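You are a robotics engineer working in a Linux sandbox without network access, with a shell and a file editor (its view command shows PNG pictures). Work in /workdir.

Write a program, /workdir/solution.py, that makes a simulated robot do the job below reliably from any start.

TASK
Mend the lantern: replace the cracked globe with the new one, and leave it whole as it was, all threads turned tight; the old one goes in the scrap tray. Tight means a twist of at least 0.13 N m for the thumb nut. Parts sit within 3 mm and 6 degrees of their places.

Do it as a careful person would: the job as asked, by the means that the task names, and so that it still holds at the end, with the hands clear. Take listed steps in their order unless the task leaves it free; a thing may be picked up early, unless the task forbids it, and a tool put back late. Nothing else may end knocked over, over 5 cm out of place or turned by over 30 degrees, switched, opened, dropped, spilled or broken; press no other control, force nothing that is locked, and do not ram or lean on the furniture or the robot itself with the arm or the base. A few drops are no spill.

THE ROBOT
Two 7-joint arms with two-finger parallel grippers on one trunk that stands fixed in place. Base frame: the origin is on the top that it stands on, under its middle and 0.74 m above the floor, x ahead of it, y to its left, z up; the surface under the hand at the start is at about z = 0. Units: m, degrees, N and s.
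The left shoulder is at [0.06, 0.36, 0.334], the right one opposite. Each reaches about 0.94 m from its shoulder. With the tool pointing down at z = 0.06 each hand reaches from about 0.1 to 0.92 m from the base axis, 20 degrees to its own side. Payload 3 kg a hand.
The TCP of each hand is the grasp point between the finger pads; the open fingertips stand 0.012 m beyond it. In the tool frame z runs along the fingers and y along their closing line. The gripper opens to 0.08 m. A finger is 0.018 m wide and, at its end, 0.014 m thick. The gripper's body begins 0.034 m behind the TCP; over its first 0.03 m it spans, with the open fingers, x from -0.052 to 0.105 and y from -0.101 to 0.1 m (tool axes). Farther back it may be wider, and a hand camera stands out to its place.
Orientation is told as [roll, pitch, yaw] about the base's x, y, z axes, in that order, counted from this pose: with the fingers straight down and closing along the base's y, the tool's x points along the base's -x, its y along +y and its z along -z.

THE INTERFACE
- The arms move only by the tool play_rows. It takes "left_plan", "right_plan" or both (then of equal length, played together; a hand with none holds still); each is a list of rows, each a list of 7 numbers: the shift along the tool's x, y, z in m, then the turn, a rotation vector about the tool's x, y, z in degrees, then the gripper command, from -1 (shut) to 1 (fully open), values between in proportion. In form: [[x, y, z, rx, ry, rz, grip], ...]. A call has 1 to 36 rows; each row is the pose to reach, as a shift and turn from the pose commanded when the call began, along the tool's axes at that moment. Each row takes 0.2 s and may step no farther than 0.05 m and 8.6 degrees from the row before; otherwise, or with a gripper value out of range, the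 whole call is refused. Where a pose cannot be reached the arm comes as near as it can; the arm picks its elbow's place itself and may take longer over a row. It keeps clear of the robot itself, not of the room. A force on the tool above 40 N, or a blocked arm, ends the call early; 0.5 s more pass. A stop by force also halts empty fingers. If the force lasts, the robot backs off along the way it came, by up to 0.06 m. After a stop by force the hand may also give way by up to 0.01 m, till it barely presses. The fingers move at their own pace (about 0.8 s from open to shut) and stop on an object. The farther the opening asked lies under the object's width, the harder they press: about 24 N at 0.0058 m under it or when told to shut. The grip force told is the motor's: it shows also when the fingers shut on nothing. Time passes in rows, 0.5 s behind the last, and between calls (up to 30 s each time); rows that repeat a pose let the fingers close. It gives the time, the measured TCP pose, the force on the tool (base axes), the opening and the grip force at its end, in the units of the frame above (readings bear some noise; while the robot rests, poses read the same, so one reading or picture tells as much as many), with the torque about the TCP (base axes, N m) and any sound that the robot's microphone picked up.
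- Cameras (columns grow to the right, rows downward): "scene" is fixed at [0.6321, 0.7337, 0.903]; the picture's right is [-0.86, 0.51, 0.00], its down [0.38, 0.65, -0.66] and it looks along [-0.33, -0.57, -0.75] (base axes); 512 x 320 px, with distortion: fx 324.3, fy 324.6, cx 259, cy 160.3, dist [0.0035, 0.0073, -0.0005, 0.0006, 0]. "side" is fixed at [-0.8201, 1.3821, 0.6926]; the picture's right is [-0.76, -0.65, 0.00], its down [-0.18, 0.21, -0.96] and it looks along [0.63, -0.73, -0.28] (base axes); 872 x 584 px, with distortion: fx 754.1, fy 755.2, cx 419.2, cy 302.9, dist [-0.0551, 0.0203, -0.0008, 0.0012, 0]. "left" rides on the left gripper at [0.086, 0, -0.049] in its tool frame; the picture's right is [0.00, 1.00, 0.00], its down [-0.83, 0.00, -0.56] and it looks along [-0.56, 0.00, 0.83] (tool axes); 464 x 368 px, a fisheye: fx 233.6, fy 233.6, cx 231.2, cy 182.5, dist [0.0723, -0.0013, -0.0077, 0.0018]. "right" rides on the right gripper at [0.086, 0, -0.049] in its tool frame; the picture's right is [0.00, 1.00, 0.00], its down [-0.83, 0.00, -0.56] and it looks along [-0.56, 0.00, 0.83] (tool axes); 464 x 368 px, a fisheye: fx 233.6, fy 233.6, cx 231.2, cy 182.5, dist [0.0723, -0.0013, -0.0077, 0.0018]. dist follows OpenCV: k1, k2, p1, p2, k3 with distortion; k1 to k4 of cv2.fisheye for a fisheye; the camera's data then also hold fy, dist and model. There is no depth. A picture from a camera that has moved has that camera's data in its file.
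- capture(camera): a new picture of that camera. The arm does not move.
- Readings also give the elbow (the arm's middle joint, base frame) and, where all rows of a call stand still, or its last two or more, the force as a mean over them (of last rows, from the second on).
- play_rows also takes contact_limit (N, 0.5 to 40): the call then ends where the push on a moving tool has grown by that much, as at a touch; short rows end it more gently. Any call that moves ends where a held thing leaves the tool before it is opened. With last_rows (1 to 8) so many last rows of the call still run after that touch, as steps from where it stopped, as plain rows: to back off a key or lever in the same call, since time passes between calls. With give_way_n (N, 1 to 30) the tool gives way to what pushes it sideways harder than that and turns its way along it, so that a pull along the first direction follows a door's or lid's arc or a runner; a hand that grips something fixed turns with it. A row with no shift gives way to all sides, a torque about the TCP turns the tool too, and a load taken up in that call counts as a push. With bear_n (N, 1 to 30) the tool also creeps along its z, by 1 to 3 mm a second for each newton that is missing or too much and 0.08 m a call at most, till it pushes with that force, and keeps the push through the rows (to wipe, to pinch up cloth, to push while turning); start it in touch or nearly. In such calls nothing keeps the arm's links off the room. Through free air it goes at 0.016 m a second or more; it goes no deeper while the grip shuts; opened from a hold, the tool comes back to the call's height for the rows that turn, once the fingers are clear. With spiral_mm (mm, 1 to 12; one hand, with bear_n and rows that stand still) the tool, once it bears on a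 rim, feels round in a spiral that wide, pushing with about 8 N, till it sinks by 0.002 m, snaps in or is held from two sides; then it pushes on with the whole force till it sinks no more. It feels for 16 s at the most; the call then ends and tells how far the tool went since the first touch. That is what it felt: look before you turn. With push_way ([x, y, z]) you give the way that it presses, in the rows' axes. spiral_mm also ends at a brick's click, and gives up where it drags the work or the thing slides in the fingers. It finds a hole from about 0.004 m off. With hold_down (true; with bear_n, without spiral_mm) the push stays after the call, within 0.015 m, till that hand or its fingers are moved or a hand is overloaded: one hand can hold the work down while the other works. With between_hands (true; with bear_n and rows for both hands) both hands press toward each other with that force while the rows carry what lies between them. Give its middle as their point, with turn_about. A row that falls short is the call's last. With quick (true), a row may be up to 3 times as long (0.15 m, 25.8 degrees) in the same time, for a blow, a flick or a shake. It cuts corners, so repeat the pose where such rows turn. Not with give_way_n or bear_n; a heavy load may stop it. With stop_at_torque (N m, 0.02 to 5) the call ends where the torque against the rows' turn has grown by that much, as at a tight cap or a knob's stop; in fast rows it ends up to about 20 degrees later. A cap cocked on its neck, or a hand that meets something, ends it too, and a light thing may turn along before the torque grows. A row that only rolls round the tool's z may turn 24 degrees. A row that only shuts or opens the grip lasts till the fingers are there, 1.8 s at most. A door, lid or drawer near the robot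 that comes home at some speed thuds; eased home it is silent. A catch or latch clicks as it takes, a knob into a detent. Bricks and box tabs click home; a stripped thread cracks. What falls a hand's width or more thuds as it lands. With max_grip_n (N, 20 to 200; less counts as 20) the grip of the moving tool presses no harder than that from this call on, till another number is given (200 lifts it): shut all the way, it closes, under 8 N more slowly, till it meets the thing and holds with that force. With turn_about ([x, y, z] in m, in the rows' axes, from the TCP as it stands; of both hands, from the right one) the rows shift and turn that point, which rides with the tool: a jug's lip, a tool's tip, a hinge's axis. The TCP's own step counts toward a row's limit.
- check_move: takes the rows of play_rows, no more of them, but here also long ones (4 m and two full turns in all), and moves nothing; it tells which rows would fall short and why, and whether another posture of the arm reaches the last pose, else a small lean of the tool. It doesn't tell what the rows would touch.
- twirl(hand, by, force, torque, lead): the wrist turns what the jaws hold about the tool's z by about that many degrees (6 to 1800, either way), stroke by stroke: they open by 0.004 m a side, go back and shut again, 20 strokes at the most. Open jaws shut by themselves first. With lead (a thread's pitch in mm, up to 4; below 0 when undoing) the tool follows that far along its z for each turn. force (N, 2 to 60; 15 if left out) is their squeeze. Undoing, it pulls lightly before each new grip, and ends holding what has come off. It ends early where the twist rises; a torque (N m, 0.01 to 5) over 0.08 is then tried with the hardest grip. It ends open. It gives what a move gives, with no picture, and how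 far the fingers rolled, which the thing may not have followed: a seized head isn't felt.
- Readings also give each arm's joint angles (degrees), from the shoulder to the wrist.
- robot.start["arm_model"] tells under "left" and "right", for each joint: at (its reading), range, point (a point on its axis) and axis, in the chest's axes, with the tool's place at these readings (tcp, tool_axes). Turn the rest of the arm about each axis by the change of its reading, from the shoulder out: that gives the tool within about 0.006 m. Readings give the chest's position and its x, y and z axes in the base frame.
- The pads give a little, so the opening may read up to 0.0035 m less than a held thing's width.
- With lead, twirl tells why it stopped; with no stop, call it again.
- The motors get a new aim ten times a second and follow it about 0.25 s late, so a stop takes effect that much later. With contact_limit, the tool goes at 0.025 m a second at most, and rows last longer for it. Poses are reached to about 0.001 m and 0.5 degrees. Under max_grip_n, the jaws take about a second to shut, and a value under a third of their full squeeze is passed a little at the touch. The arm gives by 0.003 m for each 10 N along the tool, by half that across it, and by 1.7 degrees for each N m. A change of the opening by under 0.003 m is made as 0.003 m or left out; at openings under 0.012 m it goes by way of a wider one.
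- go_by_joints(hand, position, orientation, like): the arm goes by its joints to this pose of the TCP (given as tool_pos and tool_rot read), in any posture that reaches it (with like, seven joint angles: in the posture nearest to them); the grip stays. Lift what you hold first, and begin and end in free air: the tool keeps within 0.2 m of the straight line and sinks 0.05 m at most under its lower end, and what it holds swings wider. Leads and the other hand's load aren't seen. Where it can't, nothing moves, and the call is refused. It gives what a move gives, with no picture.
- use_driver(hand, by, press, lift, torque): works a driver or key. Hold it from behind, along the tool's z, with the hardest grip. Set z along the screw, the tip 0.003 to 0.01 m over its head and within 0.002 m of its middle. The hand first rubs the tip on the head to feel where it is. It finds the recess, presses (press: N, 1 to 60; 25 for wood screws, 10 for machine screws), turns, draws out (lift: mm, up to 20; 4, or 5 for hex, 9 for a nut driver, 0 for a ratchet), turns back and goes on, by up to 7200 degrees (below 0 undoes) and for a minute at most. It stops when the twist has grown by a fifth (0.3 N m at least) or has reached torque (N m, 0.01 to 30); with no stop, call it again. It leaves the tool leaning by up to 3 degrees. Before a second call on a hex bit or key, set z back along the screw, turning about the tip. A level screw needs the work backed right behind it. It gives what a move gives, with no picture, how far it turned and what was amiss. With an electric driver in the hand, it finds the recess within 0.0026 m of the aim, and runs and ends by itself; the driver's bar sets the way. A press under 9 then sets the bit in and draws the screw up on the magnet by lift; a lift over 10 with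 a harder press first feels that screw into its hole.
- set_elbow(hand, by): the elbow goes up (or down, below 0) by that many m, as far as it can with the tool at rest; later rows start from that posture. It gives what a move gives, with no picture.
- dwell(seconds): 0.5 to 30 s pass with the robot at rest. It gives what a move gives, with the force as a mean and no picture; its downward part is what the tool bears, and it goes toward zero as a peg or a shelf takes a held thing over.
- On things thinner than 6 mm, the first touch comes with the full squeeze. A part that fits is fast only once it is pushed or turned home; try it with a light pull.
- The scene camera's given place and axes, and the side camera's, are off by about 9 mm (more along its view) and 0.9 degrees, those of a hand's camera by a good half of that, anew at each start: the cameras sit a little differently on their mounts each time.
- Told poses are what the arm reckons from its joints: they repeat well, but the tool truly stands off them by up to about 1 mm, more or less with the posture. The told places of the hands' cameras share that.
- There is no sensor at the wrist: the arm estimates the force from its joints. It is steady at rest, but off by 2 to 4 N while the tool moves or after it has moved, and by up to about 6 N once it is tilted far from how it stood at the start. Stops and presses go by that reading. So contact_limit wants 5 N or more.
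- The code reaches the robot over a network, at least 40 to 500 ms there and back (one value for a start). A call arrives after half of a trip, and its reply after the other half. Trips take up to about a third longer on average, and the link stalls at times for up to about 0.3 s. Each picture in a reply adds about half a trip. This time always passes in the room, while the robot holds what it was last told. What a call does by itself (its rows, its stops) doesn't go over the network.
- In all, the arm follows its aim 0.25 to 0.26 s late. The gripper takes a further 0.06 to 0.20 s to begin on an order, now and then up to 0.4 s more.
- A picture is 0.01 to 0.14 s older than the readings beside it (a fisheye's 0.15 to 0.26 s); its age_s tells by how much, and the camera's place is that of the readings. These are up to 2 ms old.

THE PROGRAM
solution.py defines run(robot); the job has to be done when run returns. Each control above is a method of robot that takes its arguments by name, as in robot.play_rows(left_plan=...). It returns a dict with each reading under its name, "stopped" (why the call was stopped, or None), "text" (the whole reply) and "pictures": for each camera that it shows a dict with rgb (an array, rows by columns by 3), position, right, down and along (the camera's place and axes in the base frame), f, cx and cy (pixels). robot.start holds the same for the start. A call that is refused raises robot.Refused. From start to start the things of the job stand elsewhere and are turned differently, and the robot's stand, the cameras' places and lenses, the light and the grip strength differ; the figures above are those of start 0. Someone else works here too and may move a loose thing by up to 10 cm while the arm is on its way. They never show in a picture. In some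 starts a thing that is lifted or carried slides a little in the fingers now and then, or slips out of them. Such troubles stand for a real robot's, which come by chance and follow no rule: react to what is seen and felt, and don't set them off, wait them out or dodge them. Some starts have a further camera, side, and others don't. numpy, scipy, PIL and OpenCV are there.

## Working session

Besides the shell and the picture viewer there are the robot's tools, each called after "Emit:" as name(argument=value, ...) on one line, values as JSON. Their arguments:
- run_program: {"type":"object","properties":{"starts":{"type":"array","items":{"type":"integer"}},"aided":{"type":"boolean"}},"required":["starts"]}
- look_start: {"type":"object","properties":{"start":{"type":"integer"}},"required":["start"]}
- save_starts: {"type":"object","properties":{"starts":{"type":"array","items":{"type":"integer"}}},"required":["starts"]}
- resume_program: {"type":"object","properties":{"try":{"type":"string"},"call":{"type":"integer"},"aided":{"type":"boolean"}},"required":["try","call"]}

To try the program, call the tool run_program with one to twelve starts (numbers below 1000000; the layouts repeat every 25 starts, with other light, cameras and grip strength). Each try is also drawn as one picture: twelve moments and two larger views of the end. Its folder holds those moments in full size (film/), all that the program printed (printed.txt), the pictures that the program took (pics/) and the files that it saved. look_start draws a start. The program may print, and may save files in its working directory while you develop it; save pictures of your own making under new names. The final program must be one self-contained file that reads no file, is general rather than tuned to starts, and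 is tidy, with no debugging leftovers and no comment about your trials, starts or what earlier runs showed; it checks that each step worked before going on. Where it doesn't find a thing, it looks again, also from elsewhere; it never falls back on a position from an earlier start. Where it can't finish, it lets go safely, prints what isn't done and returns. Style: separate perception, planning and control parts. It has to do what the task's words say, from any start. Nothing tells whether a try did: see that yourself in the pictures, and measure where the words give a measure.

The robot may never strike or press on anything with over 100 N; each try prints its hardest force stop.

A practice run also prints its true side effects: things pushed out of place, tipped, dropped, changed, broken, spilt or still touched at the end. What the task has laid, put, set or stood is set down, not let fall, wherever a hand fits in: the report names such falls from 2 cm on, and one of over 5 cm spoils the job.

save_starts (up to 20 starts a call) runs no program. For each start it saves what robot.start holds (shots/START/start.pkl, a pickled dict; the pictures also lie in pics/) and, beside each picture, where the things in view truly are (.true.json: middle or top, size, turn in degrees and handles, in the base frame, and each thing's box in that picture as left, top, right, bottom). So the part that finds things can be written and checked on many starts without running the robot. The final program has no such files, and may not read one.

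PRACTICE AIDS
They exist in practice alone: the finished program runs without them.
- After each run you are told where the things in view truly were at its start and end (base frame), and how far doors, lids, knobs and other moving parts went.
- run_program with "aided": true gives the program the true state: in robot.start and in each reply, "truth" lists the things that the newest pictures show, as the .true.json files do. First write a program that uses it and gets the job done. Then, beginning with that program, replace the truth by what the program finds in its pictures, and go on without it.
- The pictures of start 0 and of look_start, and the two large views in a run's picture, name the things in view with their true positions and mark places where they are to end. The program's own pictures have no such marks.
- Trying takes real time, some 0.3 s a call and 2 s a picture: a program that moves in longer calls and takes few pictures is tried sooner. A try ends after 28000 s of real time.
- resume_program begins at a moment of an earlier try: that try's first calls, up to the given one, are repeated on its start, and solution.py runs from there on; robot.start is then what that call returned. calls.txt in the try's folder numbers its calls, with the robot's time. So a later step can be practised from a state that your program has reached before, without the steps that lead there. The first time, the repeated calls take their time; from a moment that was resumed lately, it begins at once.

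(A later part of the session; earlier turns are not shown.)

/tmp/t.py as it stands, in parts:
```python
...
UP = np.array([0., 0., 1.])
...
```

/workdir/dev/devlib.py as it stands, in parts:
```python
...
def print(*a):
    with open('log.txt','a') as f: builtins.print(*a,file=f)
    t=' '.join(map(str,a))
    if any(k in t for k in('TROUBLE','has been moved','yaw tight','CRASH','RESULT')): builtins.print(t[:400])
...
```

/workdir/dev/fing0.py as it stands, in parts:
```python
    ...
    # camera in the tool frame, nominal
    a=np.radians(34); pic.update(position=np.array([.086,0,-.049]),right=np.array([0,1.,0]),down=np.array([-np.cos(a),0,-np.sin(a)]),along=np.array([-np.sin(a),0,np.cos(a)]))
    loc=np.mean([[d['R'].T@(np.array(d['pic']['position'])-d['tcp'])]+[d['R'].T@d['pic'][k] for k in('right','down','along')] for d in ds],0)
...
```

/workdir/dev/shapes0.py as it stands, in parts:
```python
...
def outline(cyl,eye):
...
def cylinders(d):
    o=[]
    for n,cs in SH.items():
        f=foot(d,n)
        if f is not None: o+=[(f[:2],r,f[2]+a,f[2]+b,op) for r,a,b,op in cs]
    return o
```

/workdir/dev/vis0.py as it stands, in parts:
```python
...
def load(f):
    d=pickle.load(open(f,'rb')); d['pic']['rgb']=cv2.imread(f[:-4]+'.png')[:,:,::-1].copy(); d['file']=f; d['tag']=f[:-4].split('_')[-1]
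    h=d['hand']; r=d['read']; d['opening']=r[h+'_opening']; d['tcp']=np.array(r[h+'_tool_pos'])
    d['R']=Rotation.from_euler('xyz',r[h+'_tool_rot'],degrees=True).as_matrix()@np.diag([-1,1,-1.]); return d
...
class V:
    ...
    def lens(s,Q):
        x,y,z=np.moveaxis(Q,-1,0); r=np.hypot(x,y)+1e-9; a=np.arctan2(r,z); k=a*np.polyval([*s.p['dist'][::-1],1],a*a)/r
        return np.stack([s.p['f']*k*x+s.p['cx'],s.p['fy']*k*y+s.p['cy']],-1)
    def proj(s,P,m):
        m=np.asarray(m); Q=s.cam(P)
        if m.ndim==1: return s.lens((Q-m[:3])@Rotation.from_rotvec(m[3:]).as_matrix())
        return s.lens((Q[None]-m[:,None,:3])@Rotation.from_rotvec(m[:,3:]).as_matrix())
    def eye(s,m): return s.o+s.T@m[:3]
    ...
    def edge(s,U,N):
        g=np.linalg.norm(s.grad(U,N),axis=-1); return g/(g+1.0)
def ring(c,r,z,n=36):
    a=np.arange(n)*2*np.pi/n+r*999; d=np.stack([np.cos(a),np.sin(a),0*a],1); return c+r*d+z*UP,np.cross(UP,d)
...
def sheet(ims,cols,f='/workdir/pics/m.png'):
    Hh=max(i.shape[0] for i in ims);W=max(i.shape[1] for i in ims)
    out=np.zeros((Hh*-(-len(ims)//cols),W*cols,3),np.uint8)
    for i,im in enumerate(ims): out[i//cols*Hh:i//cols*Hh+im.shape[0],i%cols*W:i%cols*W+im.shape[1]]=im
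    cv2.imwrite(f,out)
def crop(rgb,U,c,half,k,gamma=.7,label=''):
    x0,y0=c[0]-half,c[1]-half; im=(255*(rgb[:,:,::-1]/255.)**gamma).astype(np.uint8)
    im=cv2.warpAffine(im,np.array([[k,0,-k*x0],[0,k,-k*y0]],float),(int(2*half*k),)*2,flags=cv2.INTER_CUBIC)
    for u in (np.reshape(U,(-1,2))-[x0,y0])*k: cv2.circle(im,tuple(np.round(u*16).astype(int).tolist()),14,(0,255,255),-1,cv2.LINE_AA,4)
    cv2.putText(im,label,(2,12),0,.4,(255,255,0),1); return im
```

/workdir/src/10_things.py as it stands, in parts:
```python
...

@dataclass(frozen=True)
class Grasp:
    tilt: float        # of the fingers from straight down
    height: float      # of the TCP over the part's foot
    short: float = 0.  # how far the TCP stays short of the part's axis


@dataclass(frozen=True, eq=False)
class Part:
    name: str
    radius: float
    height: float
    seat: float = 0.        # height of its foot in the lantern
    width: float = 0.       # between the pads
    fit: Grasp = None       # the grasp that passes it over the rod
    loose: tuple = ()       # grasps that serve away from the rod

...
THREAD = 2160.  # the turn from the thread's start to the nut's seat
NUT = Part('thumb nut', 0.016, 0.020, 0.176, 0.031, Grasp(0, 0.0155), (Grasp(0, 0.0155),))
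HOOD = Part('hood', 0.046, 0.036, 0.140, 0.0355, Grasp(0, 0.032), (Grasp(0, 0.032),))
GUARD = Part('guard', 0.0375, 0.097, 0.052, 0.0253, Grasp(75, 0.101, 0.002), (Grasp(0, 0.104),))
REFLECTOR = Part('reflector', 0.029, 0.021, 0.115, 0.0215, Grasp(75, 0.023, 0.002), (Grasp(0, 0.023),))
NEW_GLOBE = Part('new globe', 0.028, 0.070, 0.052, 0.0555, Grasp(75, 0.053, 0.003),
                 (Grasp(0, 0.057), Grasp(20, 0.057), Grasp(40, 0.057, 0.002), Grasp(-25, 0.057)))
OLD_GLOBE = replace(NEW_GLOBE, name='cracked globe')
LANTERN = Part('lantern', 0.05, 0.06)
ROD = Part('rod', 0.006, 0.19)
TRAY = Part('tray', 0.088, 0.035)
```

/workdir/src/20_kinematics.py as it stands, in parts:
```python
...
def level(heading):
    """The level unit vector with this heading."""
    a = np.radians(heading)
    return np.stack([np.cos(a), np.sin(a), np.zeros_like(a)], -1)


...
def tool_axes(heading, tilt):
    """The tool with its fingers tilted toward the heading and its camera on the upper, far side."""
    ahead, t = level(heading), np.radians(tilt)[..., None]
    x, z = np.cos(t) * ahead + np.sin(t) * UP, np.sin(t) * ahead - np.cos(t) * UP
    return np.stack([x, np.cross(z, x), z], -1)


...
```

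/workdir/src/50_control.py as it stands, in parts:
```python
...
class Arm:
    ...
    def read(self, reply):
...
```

```bash
cd /workdir && head -c 1500 runs/027_start11/calls.txt; echo; cat runs/027_start11/log.txt | head -70; grep -h '!!' runs/02[57]_*/log.txt | grep held
```

```text
1 1.9 s play_rows
2 3.6 s play_rows
3 5.7 s go_by_joints
4 7.6 s go_by_joints
5 9.9 s go_by_joints
6 12.5 s go_by_joints
7 14.3 s go_by_joints
8 15.0 s capture
9 17.2 s go_by_joints
10 19.5 s go_by_joints
11 20.1 s capture
12 21.9 s go_by_joints
13 23.8 s go_by_joints
14 24.4 s capture
15 26.8 s go_by_joints
16 28.3 s go_by_joints
17 29.9 s go_by_joints
18 30.6 s capture
19 32.6 s go_by_joints
20 35.1 s go_by_joints
21 37.7 s go_by_joints
22 39.4 s go_by_joints
23 41.0 s go_by_joints
24 41.7 s capture
25 44.6 s go_by_joints
26 46.6 s go_by_joints
27 47.3 s capture
28 49.2 s go_by_joints
29 51.0 s go_by_joints
30 51.6 s capture
31 53.5 s go_by_joints
32 55.0 s go_by_joints
33 56.9 s go_by_joints
34 57.7 s capture
35 70.3 s go_by_joints
36 72.1 s go_by_joints
37 73.9 s go_by_joints
38 74.6 s capture
39 76.0 s play_rows
40 77.9 s play_rows
41 78.9 s play_rows
42 80.7 s play_rows
43 81.3 s capture
44 82.8 s play_rows
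45 83.8 s play_rows
46 86.0 s play_rows
47 87.0 s play_rows
48 88.5 s play_rows
49 91.1 s play_rows
50 92.1 s play_rows
51 93.2 s play_rows
52 94.3 s play_rows
53 96.2 s play_rows
54 97.3 s play_rows
55 98.8 s play_rows
56 100.7 s play_rows
57 101.8 s play_rows
58 102.8 s play_rows
59 103.9 s play_rows
60 105.8 s play_rows
61 106.9 s play_rows
62 108.3 s play_rows
63 110.0 s play_rows
64 114.6 s play_rows
65 115.7 s play_rows
66 116.8 s play_rows
67 128.2 s twirl
68 133.7 s play_rows
69 145.1 s twirl
70 150.5 s play_rows
71 162.3 s twirl
72 167.8 s play_rows
73 179.5
take off the thumb nut
   t 56.9 left tilt 0 hd 120.0 turn 0.0 goal [ 0.33 -0.03  0.  ] merit 5.2 [56. 24. 12. 98. -6. 58. 10.]
   yaw before base -65.0 nut -65.0 rel 0.0 z 0.186 t 80.7
      stroke 20 0.33 [ 0.3246 -0.2449  0.1895]
      stroke 20 0.01 [ 0.3245 -0.2443  0.1911]
      stroke 20 -0.02 [ 0.3239 -0.2445  0.1914]
      [stop] 96 twirl it has come off its thread and is still held
   off after 2160.0 [ 0.3241 -0.2439  0.2039] [np.float64(30.00000000000155), np.float64(210.00000000000153)]
   yaw off base -65.0 nut -14.0 rel 51.0 z 0.198 t 320.1
take off the hood
   t 337.4 left tilt 0 hd 135.0 turn 30.0 goal [0.36 0.12 0.  ] merit 3.4 [  9.  63.  83.  95. -63.  81.  55.]
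take off the guard
   t 369.0 right tilt 75 hd 127.5 turn -45.0 goal [ 0.39 -0.36  0.  ] merit 3.5 [-44.   3.  32. 143.  39. 100.  23.]
      [stop] 142 play_rows stopped in row 7 (right hand): the force on the tool changed by as much as was asked; the commanded pose now lies on the row's line, as far along as t
take off the cracked globe
   t 409.4 right tilt 75 hd 262.5 turn -75.0 goal [ 0.3  -0.66  0.  ] merit 1.0 [ 12.  13.  41. 133. -34. 111. -13.]
put on the new globe
   t 446.4 right tilt 75 hd 247.5 turn 15.0 goal [ 0.32 -0.24  0.05] merit 3.8 [ 11.  23.  54. 126. -10. 117.  13.]
      [stop] 181 play_rows stopped in row 8 (right hand): the force on the tool changed by as much as was asked; the commanded pose now lies on the row's line, as far along as t
   put new globe 0 0.6 stopped in row 8 (right hand): the force on the tool changed
put on the reflector
   t 484.7 right tilt 75 hd 180.0 turn -15.0 goal [ 0.32 -0.24  0.12] merit 0.6 [-53.  27.  25. 110. -37. 119. -16.]
   put reflector 0 0.6 
put the cracked globe in the tray
   t 524.4 right tilt 40 hd 195.0 turn 0.0 goal [ 0.25 -0.45  0.  ] merit 2.8 [-49.  -4.  14. 138. -30.  76. -35.]
put on the guard
   t 554.5 right tilt 75 hd 90.0 turn 45.0 goal [ 0.32 -0.24  0.05] merit 3.0 [-67.   1.  30. 146.  50.  95.  26.]
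   put guard 0 0.6 
put on the hood
   t 595.6 left tilt 0 hd 180.0 turn 0.0 goal [ 0.32 -0.24  0.14] merit 3.3 [-67.  65. 109. 150. -61.  77.  84.]
      [stop] 266 play_rows stopped in row 4 (left hand): the held thing left the tool; the commanded pose is now the measured one
TROUBLE the left hand did not get there: stopped in row 4 (left hand): the held thing left the tool; the commanded pose is now the measured one call 266
time_s: 625.4
left_tool_pos: [0.3593, 0.1205, 0.1025]
left_tool_rot: [-0.1, -0.1, -0.1]
left_contact_force: [0.9, 0.5, 0.8]
left_torque: [0.09, 0.03, 0.08]
left_opening: 0.0
left_grip_force: 25.0
left_joint angles: [-57.5, 59.0, 83.5, 152.1, -79.8, 59.9, 89.9]
left_elbow: [0.277, 0.5489, 0.489]
right_tool_pos: [0.0598, -0.8484, 0.4605]
right_tool_rot: [0.0, 4.9, -89.9]
right_contact_force: [-2.5, 0.6, 2.9]
right_torque: [-0.1, -0.28, 0.13]
right_opening: 0.0798
right_grip_force: 0.1
right_joint angles: [-87.0, -10.1, -2.8, 110.1, -0.4, 84.9, 0.3]
right_elbow: [0.0571, -0.386, 0.66]
left joints
{'lantern base': ([0.325, -0.247, 0.095], 0), 'new globe': ([0.325, -0.244, 0.087], 0), 'lantern reflector': ([0.324, -0.244, 0.126], 0), 'wire guard': ([0.325, -0.244, 0.101], 0), 'lantern hood': ([0.355, 0.125, 0.018], 0), 'thumb nut': ([0.329, -0.029, 0.01], 0), 'cracked globe': ([0.246, -0.45, 0.039], 0), 'lamp scrap': (None, None), 'leaflet': ([0.553, 0.024, 0.133], 0), 'scrap tray': ([0.246, -0.45, 0.018], 0), 'spare globes box': ([0.65, -0.4, 0.045], 0), 'reel grease box': ([0.66, 0.7, 0.03], 0), 'line spool': ([0.26, 0.92, 0.029], 0), 'washer rest': ([0.4, 0.94, 0.008], 0), 'lamp cells box': ([0.65, -0.64, 0.035], 0)}
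   !! p026_r_held held off [ 1. -0.  0.] tilt 4 seen True
   !! p045_r_held held off [-0. -0. -8.] tilt 0 seen True
   !! p012_r_held held off [3. 1. 0.] tilt 0 seen True
   !! p022_r_held held off [-4.  2. -9.] tilt 0 seen True
   !! p022_l_held held off [-0. -2. -5.] tilt 7 seen True
   !! p012_r_held held off [ 0.  0. -4.] tilt 0 seen True
   !! p035_l_held held off [ 0. -0. -0.] tilt 2 seen True
```

```bash
cd /workdir/dev && cat > mod1.py <<'E'
from shapes0 import *
M=pickle.load(open('mounts1.pkl','rb'))
run='/workdir/runs/027_start5'
ims=[]
for n in ['p009_r','p014_r','p017_l','p021_l','p023_l','p025_l','p028_l','p033_l','p035_l','p039_l','p044_r','p049_r']:
    f=glob.glob(f'{run}/{n}*.pkl')[0]; d=load(f); m=M[run,n[-1]]; v=V(d['pic']); P,D=outline(cylinders(d),v.eye(m)); U=v.proj(P,m)
    c=(232,250) if n[-1]=='l' and n!='p035_l' else (232,160)
    ims.append(crop(d['pic']['rgb'],U,c,95,2.5,label=n))
sheet(ims,4)
E
python3 mod1.py
```

```text
(no output)
```

View /workdir/pics/m.png

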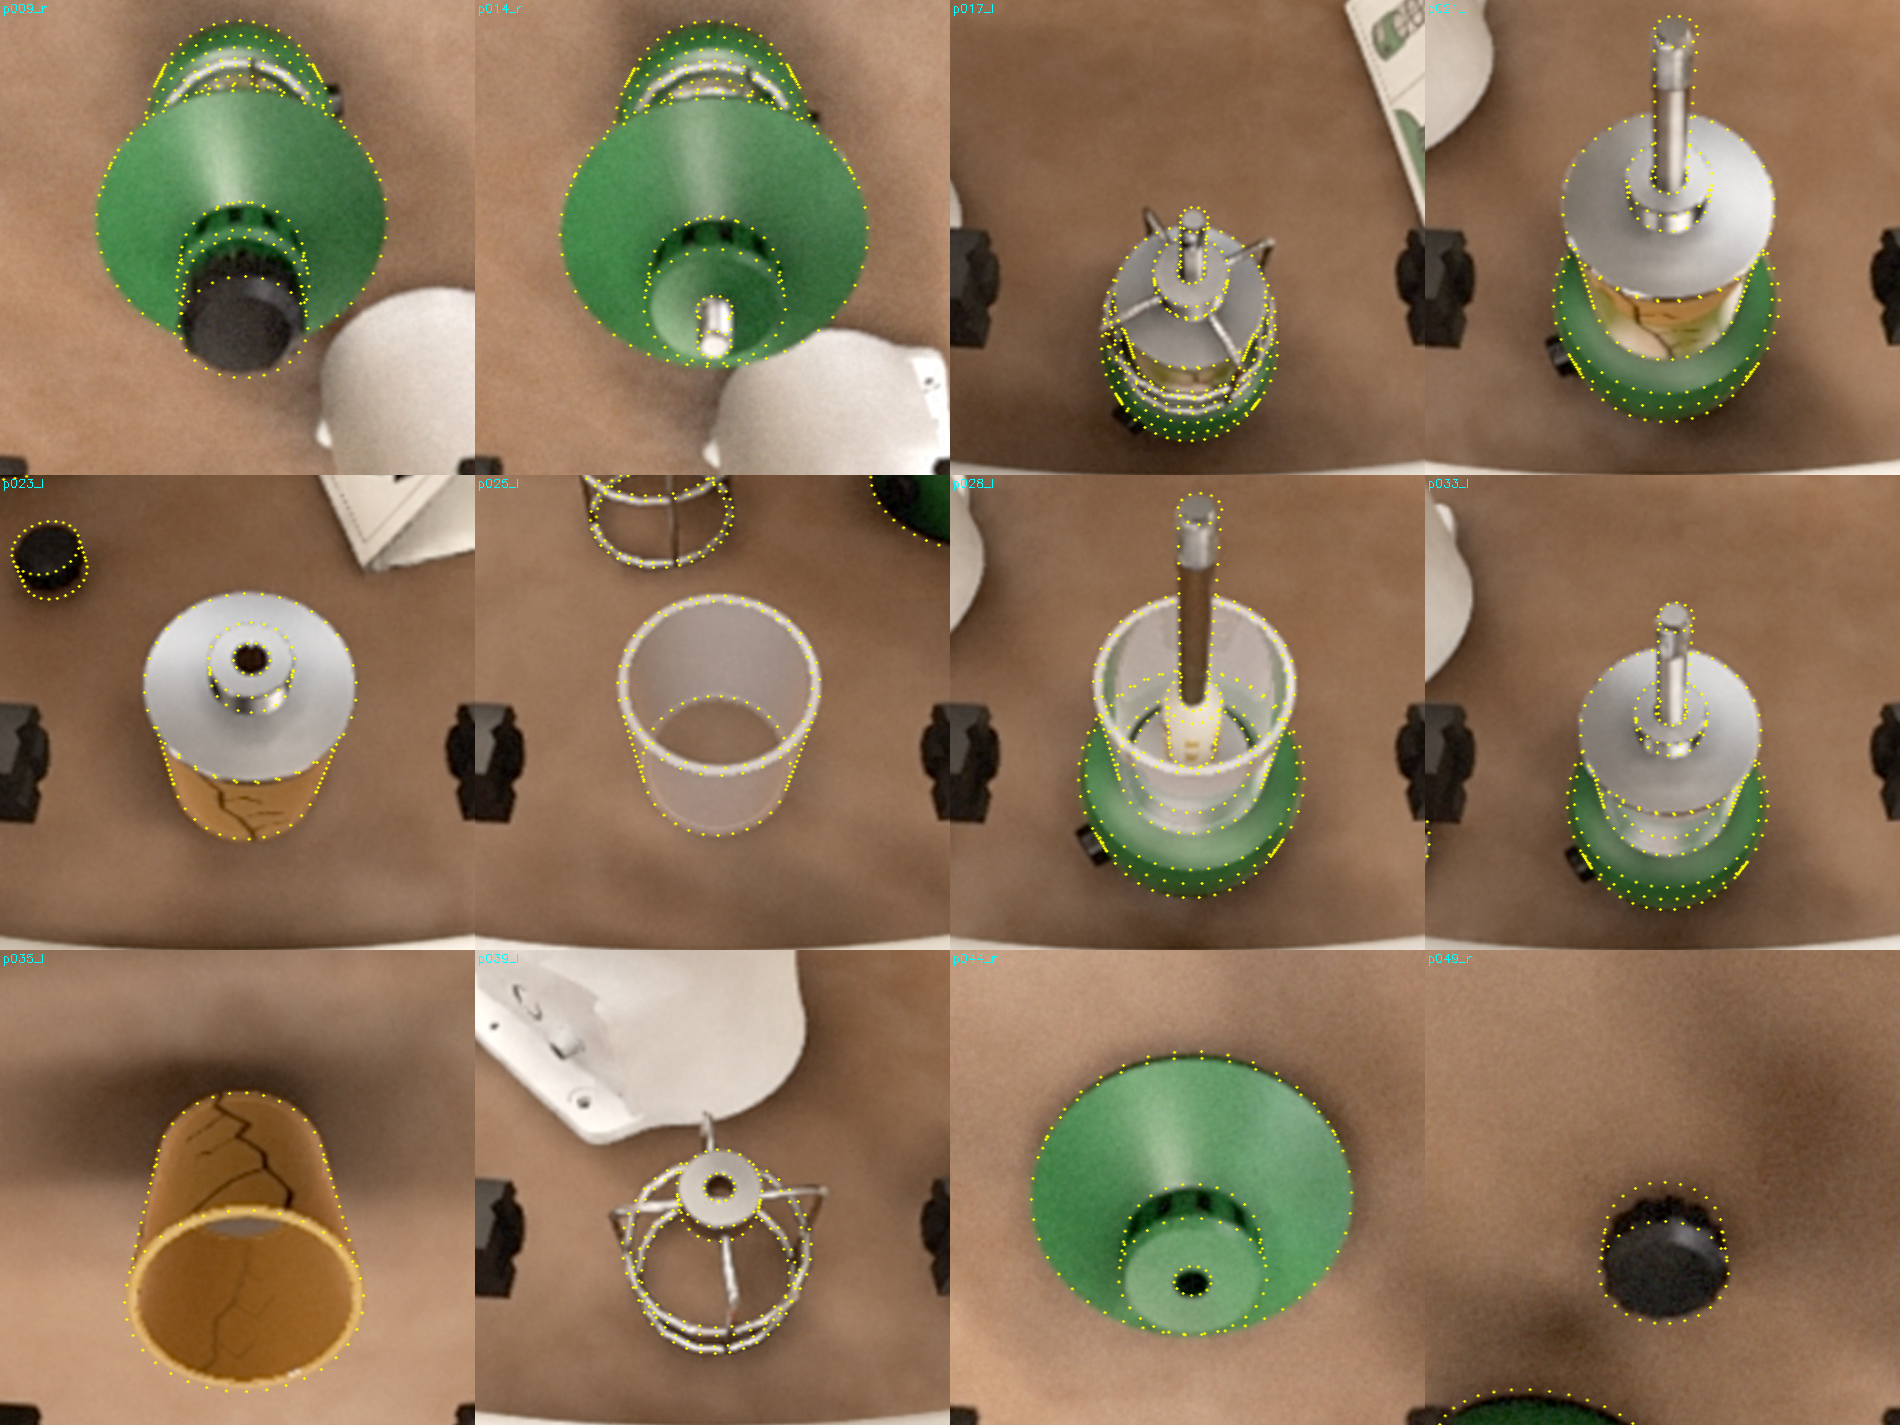

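```bash
cd /workdir && cat > src/30_camera.py <<'E'
# ---------------------------------------------------------------- perception: the hand cameras

CAMERA = np.array([0.086, 0., -0.049])    # in the tool's frame
CAMERA_TILT = 34.
CAMERA_AXES = Rotation.from_euler('zy', [90, -CAMERA_TILT], degrees=True).as_matrix()
MOUNT_SPREAD = np.array([0.004, 0.004, 0.008, 0.008, 0.008, 0.008])   # in m and radians
# Corners of an open finger, and two points on the edge of the gripper's body, in the tool's frame.
HAND_CORNERS = np.array([(8.9, 55, 9.2), (8.5, 49.8, 9.8), (7.7, 40.2, 10.2), (9, 55, -4.1), (9.9, 48.9, -5.7),
                         (-8.9, 48.1, -6), (-9, 40, -5.2), (9.8, 66.6, -22.7), (-9.1, 55.4, -20.6), (9.2, 67.1, -31.4),
                         (14.4, 0, -35), (14.4, 80, -35), (-9, 40, 10), (-9, 52, -35)]) / 1000
# Edges between these corners, each with its brighter side on the same hand.
HAND_EDGES = ((1, 4), (4, 5), (2, 1), (5, 6), (3, 0), (7, 3), (9, 7), (5, 8), (11, 10))
FINGER_PIECES = ((0, 2, 12, 6, 5, 3), (3, 5, 8, 7), (7, 8, 13, 9))


def project(lens, points):
    """The pixels of points that are given in a fisheye's axes."""
    x, y, z = np.moveaxis(np.float32(points), -1, 0)
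    off_axis = np.hypot(x, y) + 1e-9
    angle = np.minimum(np.arctan2(off_axis, z), 1.5)
    scale = angle * np.polyval(np.float32([*lens['dist'][::-1], 1]), angle * angle) / off_axis
    return np.float32(np.stack([lens['f'] * scale * x + lens['cx'], lens['fy'] * scale * y + lens['cy']], -1))


def sample(image, pixels):
    """The image's values at these pixels; zero outside it."""
    rows = pixels.reshape(-1, pixels.shape[-2], 2)
    values = cv2.remap(np.float32(image), rows, None, cv2.INTER_LINEAR)
    return values.reshape(pixels.shape[:-1] + image.shape[2:])


def climb(score, start, spread, rounds=12, count=200):
    """The values near start with the best score, by drawing ever closer round the best of a batch."""
    random, best, cover = np.random.default_rng(0), np.array(start, float), np.diag(np.square(spread))
    for _ in range(rounds):
        batch = random.multivariate_normal(best, cover, count, method='cholesky')
        elite = batch[np.argsort(-score(batch))[:count // 8]]
        cover = 0.3 * cover + 0.7 * (elite - best).T @ (elite - best) / len(elite)
        best = elite.mean(0)
    return best


def find_mount(pictures):
    """How a camera truly sits on its hand (a shift and a turn in its axes), from where it shows the open fingers."""
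    ends = np.array([HAND_CORNERS[list(edge[::side])] * [1, side, 1] for edge in HAND_EDGES for side in (1, -1)])
    shares = np.linspace(0.2, 0.8, 7)[:, None, None]
    points, onward = ((ends[:, 0] + s * (ends[:, 1] - ends[:, 0]) - CAMERA).reshape(-1, 3) @ CAMERA_AXES
                      for s in (shares, shares + 0.02))
    brightness = np.log(np.float32(np.median([picture['rgb'][..., 2] for picture in pictures], 0)) + 25)

    def pixels(points, mounts):
        return project(pictures[0], (points - mounts[:, None, :3]) @ Rotation.from_rotvec(mounts[:, 3:]).as_matrix())

    def score(mounts):
        place = pixels(points, mounts)
        along = pixels(onward, mounts) - place
        across = along[..., ::-1] * [1, -1] / np.linalg.norm(along, axis=-1, keepdims=True)
        return (sample(slope, place) * across).sum((1, 2)) - 0.1 * blur * np.square(mounts / MOUNT_SPREAD).sum(1)

    mount = np.zeros(6)
    for blur, share in ((6, 1.2), (3, 0.4), (1.2, 0.15)):
        slope = np.dstack(np.gradient(cv2.GaussianBlur(brightness, (0, 0), blur))[::-1]) * blur * 2.5
        mount = climb(score, mount, MOUNT_SPREAD * [share, share, share, 0.5, 0.5, 0.5], 16, 400)
    return mount


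E
cat > dev/pv.py <<'E'
# offline access to the real perception
import glob,pickle,os,sys,time
exec(''.join(open(f).read() for f in sorted(glob.glob('/workdir/src/[0-4]*.py'))))
from vis0 import load,sheet,crop,foot as tfoot
NAMES={NUT:'thumb nut',HOOD:'lantern hood',GUARD:'wire guard',REFLECTOR:'lantern reflector',NEW_GLOBE:'new globe',OLD_GLOBE:'cracked globe',LANTERN:'lantern base',ROD:'lantern base',TRAY:'scrap tray'}
E
cat > dev/t_mount.py <<'E'
from pv import *
F=pickle.load(open('fing.pkl','rb')); Vt,M=pickle.load(open('fingfit.pkl','rb')); D=[]
print(CAMERA_AXES.round(2))
for (pic,m0,loc,run,h),m in zip(F,M):
    ps=[load(f)['pic'] for f in sorted(glob.glob(f'{run}/p*_{h}_survey.pkl'))]
    t=time.time(); e=find_mount(ps); d=e-m; D.append(d)
    print(run[-11:],h,len(ps),(d[:3]*1000).round(1),np.degrees(d[3:]).round(2),round(time.time()-t,1))
D=np.array(D); print(D.mean(0)*1000,D.std(0)*1000)
E
cd dev && python3 t_mount.py
```

```text
[[ 0.   -0.83 -0.56]
 [ 1.    0.    0.  ]
 [ 0.   -0.56  0.83]]
/023_start0 l 4 [-0.3 -0.2  0.3] [-0.14  0.1  -0.06] 0.3
/023_start0 r 4 [-0.  -0.2  0.1] [-0.09  0.01  0.01] 0.2
/023_start2 l 4 [ 0.6 -0.7  0.2] [-0.4  -0.25  0.09] 0.2
/023_start2 r 4 [ 0.1 -0.1  0.1] [-0.14 -0.03  0.02] 0.2
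/023_start3 r 4 [-0.2 -0.   0.1] [-0.04  0.1  -0.05] 0.2
/026_start4 l 4 [ 0.5 -0.   0.2] [-0.06 -0.2   0.16] 0.2
/026_start4 r 4 [0.2 0.  0.1] [ 0.04 -0.13  0.05] 0.2
/027_start1 r 4 [ 0.7 -0.1  0. ] [-0.03 -0.27  0.17] 0.2
027_start10 l 4 [ 0.2  0.2 -0.1] [ 0.13 -0.04  0.09] 0.2
027_start10 r 4 [ 1.6 -0.6  0.4] [-0.49 -0.65  0.38] 0.2
027_start11 l 4 [-0.1 -0.5  0.4] [-0.32  0.06  0.01] 0.2
027_start11 r 4 [ 0.8  0.  -0.1] [ 0.09 -0.37  0.13] 0.2
027_start13 l 4 [-0.2  0.4 -0.1] [0.28 0.13 0.  ] 0.2
027_start13 r 4 [-0.  0.  0.] [-0.01 -0.03 -0.05] 0.2
027_start14 l 4 [-0.4 -0.  -0. ] [ 0.02  0.17 -0.1 ] 0.3
027_start14 r 4 [0.3 0.1 0.1] [ 0.04 -0.16  0.02] 0.2
027_start15 l 4 [-0.7  0.  -0.1] [ 0.03  0.32 -0.08] 0.3
027_start15 r 4 [-0.7  0.  -0.1] [ 0.04  0.28 -0.1 ] 0.2
/027_start5 l 4 [0.  0.  0.1] [ 0.01 -0.01 -0.  ] 0.3
/027_start5 r 4 [0.4 0.1 0.1] [ 0.   -0.14  0.1 ] 0.2
/027_start6 l 4 [-0.1  0.1  0.1] [0.06 0.04 0.02] 0.2
/027_start6 r 4 [ 0.1 -0.4  0.3] [-0.29 -0.02  0.03] 0.2
[ 0.13184003 -0.08401015  0.1070187  -0.99924315 -0.85496846  0.67046256] [0.50442773 0.25363077 0.15305001 3.08354505 3.71709525 1.86973143]
```

```bash
cd /workdir && python3 - <<'E'
s=open('src/10_things.py').read()
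s=s.replace('''@dataclass(frozen=True, eq=False)
class Part:
    name: str
    radius: float
    height: float
''','''@dataclass(frozen=True)
class Drum:
    """An upright cylinder in a thing's shape. One without height is a ring."""
    radius: float
    bottom: float
    top: float
    colour: str = None   # None for a ring or hole that hides nothing


@dataclass(frozen=True, eq=False)
class Part:
    name: str
    radius: float
    height: float
    shape: tuple
''')
a=s.index('NUT = Part')
s=s[:a]+'''NUT = Part('thumb nut', 0.016, 0.020, (Drum(.0155, .005, .0185, 'black'),),
           0.176, 0.031, Grasp(0, 0.0155), (Grasp(0, 0.0155),))
HOOD = Part('hood', 0.046, 0.036, (Drum(.046, .001, .006, 'green'), Drum(.018, .02, .036, 'green'), Drum(.0045, .036, .036)),
            0.140, 0.0355, Grasp(0, 0.032), (Grasp(0, 0.032),))
GUARD = Part('guard', 0.0375, 0.097, (Drum(.013, .084, .097, 'pale'), Drum(.0047, .097, .097))
             + tuple(Drum(radius, level, level) for radius in (.033, .036) for level in (.002, .046)),
             0.052, 0.0253, Grasp(75, 0.101, 0.002), (Grasp(0, 0.104),))
REFLECTOR = Part('reflector', 0.029, 0.021, (Drum(.029, .009, .009, 'pale'), Drum(.011, .012, .021, 'pale'), Drum(.0047, .021, .021)),
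                 0.115, 0.0215, Grasp(75, 0.023, 0.002), (Grasp(0, 0.023),))
NEW_GLOBE = Part('new globe', 0.028, 0.070, (Drum(.028, 0, .07, 'glass'), Drum(.026, .07, .07)),
                 0.052, 0.0555, Grasp(75, 0.053, 0.003),
                 (Grasp(0, 0.057), Grasp(20, 0.057), Grasp(40, 0.057, 0.002), Grasp(-25, 0.057)))
OLD_GLOBE = replace(NEW_GLOBE, name='cracked globe', shape=(Drum(.028, 0, .07, 'amber'), Drum(.026, .07, .07)))
LANTERN = Part('lantern', 0.05, 0.06, (Drum(.044, 0, .045, 'green'),))
ROD = Part('rod', 0.006, 0.19, (Drum(.008, .07, .11, 'pale'), Drum(.0037, .11, .19, 'pale')))
TRAY = Part('tray', 0.088, 0.035, (Drum(.068, .03, .03, 'red'),))


'''
open('src/10_things.py','w').write(s)
E
cat > src/31_view.py <<'E'
class View:
    """A picture from a hand's camera, with the camera's true place."""

    def __init__(self, picture, mount, opening):
        told = np.column_stack([picture[name] for name in ('right', 'down', 'along')])
        self.picture = picture
        self.eye, self.axes = picture['position'] + told @ mount[:3], told @ Rotation.from_rotvec(mount[3:]).as_matrix()
        self.tool_axes = told @ CAMERA_AXES.T
        self.tcp = picture['position'] - self.tool_axes @ CAMERA
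        logs = np.log(cv2.GaussianBlur(np.float32(picture['rgb']), (0, 0), 1.2) + 6)
        self.hue, self.light = logs[..., ::2] - logs[..., 1:2], logs.mean(2)
        self.edges = edge_map(picture['rgb'])
        rows, columns = np.indices(self.light.shape)
        self.clear = np.uint8(np.hypot(rows - picture['cy'], columns - picture['cx']) < 1.15 * picture['f'])
        for side in (-1, 1):
            corners = (HAND_CORNERS - [0, 0.04 - opening / 2, 0]) * [1, side, 1]
            for piece in FINGER_PIECES:
                self.hide(self.tcp + corners[list(piece)] @ self.tool_axes.T)
        for y in np.arange(-0.1, 0.1, 0.02):
            body = [(0.0144, y + step, z) for step in (0, 0.02) for z in (-0.035, -0.06)]
            self.hide(self.tcp + body @ self.tool_axes.T)

    def pixels(self, points):
        return project(self.picture, (points - self.eye) @ self.axes)

    def hide(self, points):
        """Leave out what lies behind the solid with these corners."""
        hull = cv2.convexHull(np.int32(np.round(self.pixels(points))))
        cv2.fillConvexPoly(self.clear, hull, 0)
        cv2.polylines(self.clear, [hull], True, 0, 5)


def edge_map(rgb):
    """For each pixel the cosine and sine of twice an edge's direction, scaled from 0 (no edge) to 1 (on an edge)."""
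    down, right = np.gradient(cv2.GaussianBlur(np.sqrt(np.float32(rgb) + 8), (0, 0), 1.), axis=(0, 1))
    xx, yy, xy = (right * right).sum(2), (down * down).sum(2), (right * down).sum(2)
    scale = cv2.dilate(xx + yy, np.ones((3, 3))) + 4 * np.median(xx + yy) + 0.03
    return np.dstack([xx - yy, 2 * xy]) / scale[..., None]


class Outline:
    """What a camera sees of a stack of things: points on their edges, and points on their faces with their colours."""

    def __init__(self, stack, eye, spacing):
        """stack gives each thing's foot; spacing is the angle between points as seen from the eye."""
        drums = [(thing, drum, foot) for thing, foot in stack.items() for drum in thing.shape]
        pieces = []
        for thing, drum, foot in drums:
            step = spacing * np.linalg.norm(foot + drum.top * UP - eye)
            headings = np.linspace(0, 360, int(6.3 * drum.radius / step) + 6, endpoint=False) + 7777 * drum.radius
            for height in {drum.bottom, drum.top}:
                pieces.append((thing, foot + drum.radius * level(headings) + height * UP, level(headings + 90), None))
            toward = (eye - foot)[:2]
            facing = np.degrees(np.arctan2(toward[1], toward[0]))
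            half = np.degrees(np.arccos(drum.radius / max(drum.radius, np.hypot(*toward))))
            heights = np.arange(drum.bottom + step, drum.top, 1.5 * step)[:, None, None] * UP
            sides = heights + drum.radius * level(facing + half * np.array([-1, 1]))
            pieces.append((thing, foot + sides.reshape(-1, 3), UP, None))
            if drum.colour:
                front = heights + drum.radius * level(facing + half * np.array([-0.5, 0.5]))
                pieces.append((thing, foot + front.reshape(-1, 3), UP, drum.colour))
                if drum.colour != 'glass':
                    pieces.append((thing, foot + 0.8 * drum.radius * level(headings[::2]) + drum.top * UP, UP, drum.colour))
        points, tangents, owners, colours = (np.concatenate(column) for column in zip(*(
            (points, np.broadcast_to(tangent, points.shape), np.full(len(points), thing), np.full(len(points), colour))
            for thing, points, tangent, colour in pieces)))
        seen, rays = np.ones(len(points), bool), eye - points
        for thing, drum, foot in drums:
            if drum.colour:
                first, last = (np.clip((foot[2] + height - points[:, 2]) / rays[:, 2], 0, 1) for height in (drum.bottom, drum.top))
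                offset = (points - foot)[:, :2]
                nearest = np.clip(-(offset * rays[:, :2]).sum(1) / np.square(rays[:, :2]).sum(1), first, last)
                behind = ((np.linalg.norm(offset + nearest[:, None] * rays[:, :2], axis=1) < drum.radius - 0.0006)
                          & (points[:, 2] < foot[2] + drum.top - 1e-4))
                seen &= ~behind | ((drum.colour == 'glass') & (colours == None))
        self.points, self.tangents, self.owners, self.colours = points[seen], tangents[seen], owners[seen], colours[seen]


E
cat > dev/data.py <<'E'
from pv import *
def runs(pat='02[3567]_*'): return sorted(glob.glob('/workdir/runs/'+pat))
MC=pickle.load(open('mounts2.pkl','rb')) if os.path.exists('mounts2.pkl') else {}
def mount(run,h):
    if (run,h) not in MC:
        ps=[load(f)['pic'] for f in sorted(glob.glob(f'{run}/p*_{h}_survey.pkl'))[:4]]
        MC[run,h]=find_mount(ps) if ps else None; pickle.dump(MC,open('mounts2.pkl','wb'))
    return MC[run,h]
def feet(d):
    o={}
    for p,n in NAMES.items():
        t=d['truth'].get(n)
        if t is None or t.get('tilt',0)>0: continue
        if p is TRAY: o[p]=np.array(t['centre'][:2]+[0.])
        else: o[p]=tfoot(dict(d,seen={n}),n)
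    return o
def stacks(d):
    F=feet(d); out=[]
    for p in F:
        s={q:f for q,f in F.items() if np.hypot(*(f-F[p])[:2])<.02}
        if next(iter(s)) is p and any(NAMES[q] in d['seen'] for q in s): out.append(s)
    return out
E
cat > dev/t_col.py <<'E'
from data import *
import collections
S=collections.defaultdict(list)
for run in runs():
  for h in 'lr':
    m=mount(run,h)
    if m is None: continue
    ds=[load(f) for f in sorted(glob.glob(f'{run}/p*_{h}_*.pkl'))]
    g=np.moveaxis(np.mgrid[.15:.45:.01,-.35:.35:.01,0:1],0,-1).reshape(-1,3); T=[]
    for d in ds:
        if d['tag']=='survey':
            v=View(d['pic'],m,d['opening']); U=v.pixels(g); T.append(sample(v.hue,U)[sample(v.clear,U)>.99])
    T=np.concatenate(T); t=np.median(T,0)
    for _ in range(5): t=T[np.linalg.norm(T-t,axis=1)<.1].mean(0)
    print(run[-11:],h,t.round(2),end=' | ')
    for d in ds:
        if d['tag'] not in('look','left','entry','survey'): continue
        v=View(d['pic'],m,d['opening']); ref=np.median(v.light[(np.linalg.norm(v.hue-t,axis=2)<.15)])
        for s in stacks(d):
            o=Outline(s,v.eye,.02); U=v.pixels(o.points); ok=sample(v.clear,U)>.99; c=np.c_[sample(v.hue,U)-t,sample(v.light,U)-ref]
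            for p in s:
                k=ok&(o.owners==p)&(o.colours!=None)
                if k.any(): S[p.name+('+' if LANTERN in s else '')].append(c[k])
            if len(s)==1:
                f=next(iter(s.values())); U=v.pixels(f+(next(iter(s)).radius+.05)*level(np.arange(0,360,10.))); ok=sample(v.clear,U)>.99
                S['table'].append(np.c_[sample(v.hue,U)-t,sample(v.light,U)-ref][ok])
print()
import matplotlib; matplotlib.use('Agg')
E
sed -i '$d' dev/t_col.py; cat >> dev/t_col.py <<'E'
ims=[]
for k,c in S.items():
    c=np.concatenate(c); print(k,len(c),np.percentile(c,[10,50,90],axis=0).T.round(2).tolist())
    Hh=np.histogram2d(c[:,1],c[:,0],150,[[-1,1],[-1.5,1.5]])[0]; im=cv2.applyColorMap(np.uint8(255*np.log1p(Hh)/np.log1p(Hh.max())),cv2.COLORMAP_INFERNO); im=cv2.resize(im,(450,300),interpolation=0)
    im[150]=90; im[:,225]=90; cv2.putText(im,k,(3,14),0,.5,(255,255,255)); ims.append(im)
sheet(ims,4)
E
cd dev && time python3 t_col.py
```

```text
/023_start0 l [ 0.34 -0.32] | /023_start0 r [ 0.18 -0.21] | /023_start2 l [ 0.33 -0.3 ] | /023_start2 r [ 0.32 -0.33] | /023_start3 l [ 0.29 -0.27] | /023_start3 r [ 0.26 -0.27] | 025_start10 l [ 0.23 -0.25] | 025_start10 r [ 0.3  -0.29] | /025_start4 l [ 0.28 -0.23] | /025_start4 r [ 0.27 -0.23] | /025_start5 l [ 0.35 -0.32] | /025_start5 r [ 0.31 -0.3 ] | /025_start6 l [ 0.29 -0.27] | /025_start6 r [ 0.3  -0.29] | /025_start7 l [ 0.25 -0.25] | /025_start7 r [ 0.33 -0.31] | /025_start9 l [ 0.31 -0.31] | /025_start9 r [ 0.29 -0.32] | /026_start4 l [ 0.28 -0.23] | /026_start4 r [ 0.27 -0.23] | /027_start1 l [ 0.3  -0.28] | /027_start1 r [ 0.34 -0.31] | 027_start10 l [ 0.23 -0.24] | 027_start10 r [ 0.3  -0.29] | 027_start11 l [ 0.33 -0.3 ] | 027_start11 r [ 0.35 -0.35] | 027_start12 l [ 0.24 -0.25] | 027_start12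 r [ 0.3  -0.29] | 027_start13 l [ 0.32 -0.27] | 027_start13 r [ 0.3  -0.25] | 027_start14 l [ 0.3  -0.26] | 027_start14 r [ 0.27 -0.26] | 027_start15 l [ 0.22 -0.2 ] | 027_start15 r [ 0.32 -0.29] | /027_start5 l [ 0.35 -0.33] | /027_start5 r [ 0.31 -0.3 ] | /027_start6 l [ 0.29 -0.27] | /027_start6 r [ 0.3  -0.29] | /027_start7 l [ 0.25 -0.25] | /027_start7 r [ 0.33 -0.31] | /027_start8 l [ 0.31 -0.3 ] | /027_start8 r [ 0.32 -0.31] | /027_start9 l [ 0.31 -0.31] | /027_start9 r [ 0.29 -0.31] | 
thumb nut+ 1963 [[-0.64, -0.24, -0.07], [-0.17, 0.13, 0.25], [-1.83, -0.98, -0.24]]
hood+ 5890 [[-1.14, -0.95, -0.67], [-0.48, -0.32, -0.11], [-1.35, -0.47, 0.06]]
guard+ 864 [[-0.82, -0.3, -0.25], [-0.22, 0.21, 0.27], [-0.41, 0.37, 1.12]]
cracked globe+ 1954 [[-0.43, -0.17, 0.1], [-0.68, -0.21, 0.13], [-0.67, -0.24, 0.43]]
lantern+ 7807 [[-1.06, -0.64, -0.28], [-0.62, -0.25, 0.1], [-1.41, -0.64, 0.2]]
new globe 2780 [[-0.21, -0.13, -0.04], [0.08, 0.17, 0.25], [-0.06, 0.18, 0.4]]
table 24027 [[-0.11, 0.02, 0.07], [-0.09, -0.01, 0.09], [-0.39, 0.03, 0.25]]
tray 3530 [[0.69, 1.45, 2.08], [0.04, 0.16, 0.26], [-1.52, -0.83, 0.06]]
thumb nut 1592 [[-0.23, -0.12, 0.04], [-0.04, 0.15, 0.25], [-1.95, -1.16, -0.31]]
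rod+ 4342 [[-0.28, -0.22, 0.01], [-0.06, 0.19, 0.26], [-0.5, 0.23, 0.81]]
hood 3750 [[-1.15, -0.93, -0.61], [-0.48, -0.32, -0.1], [-0.84, -0.25, 0.19]]
reflector+ 2684 [[-0.3, -0.26, -0.22], [0.18, 0.24, 0.29], [-0.06, 0.62, 1.18]]
guard 1454 [[-0.29, -0.24, -0.05], [0.05, 0.22, 0.29], [-0.28, 0.49, 1.15]]
new globe+ 1503 [[-0.57, -0.31, -0.22], [-0.03, 0.19, 0.27], [-0.18, 0.27, 0.59]]
cracked globe 2932 [[-0.03, 0.17, 0.69], [-0.84, -0.46, 0.01], [-0.67, -0.27, 0.21]]
reflector 1534 [[-0.32, -0.27, -0.24], [0.22, 0.26, 0.32], [0.2, 0.83, 1.3]]
real	0m31.818s
user	0m31.083s
sys	0m0.610s
```

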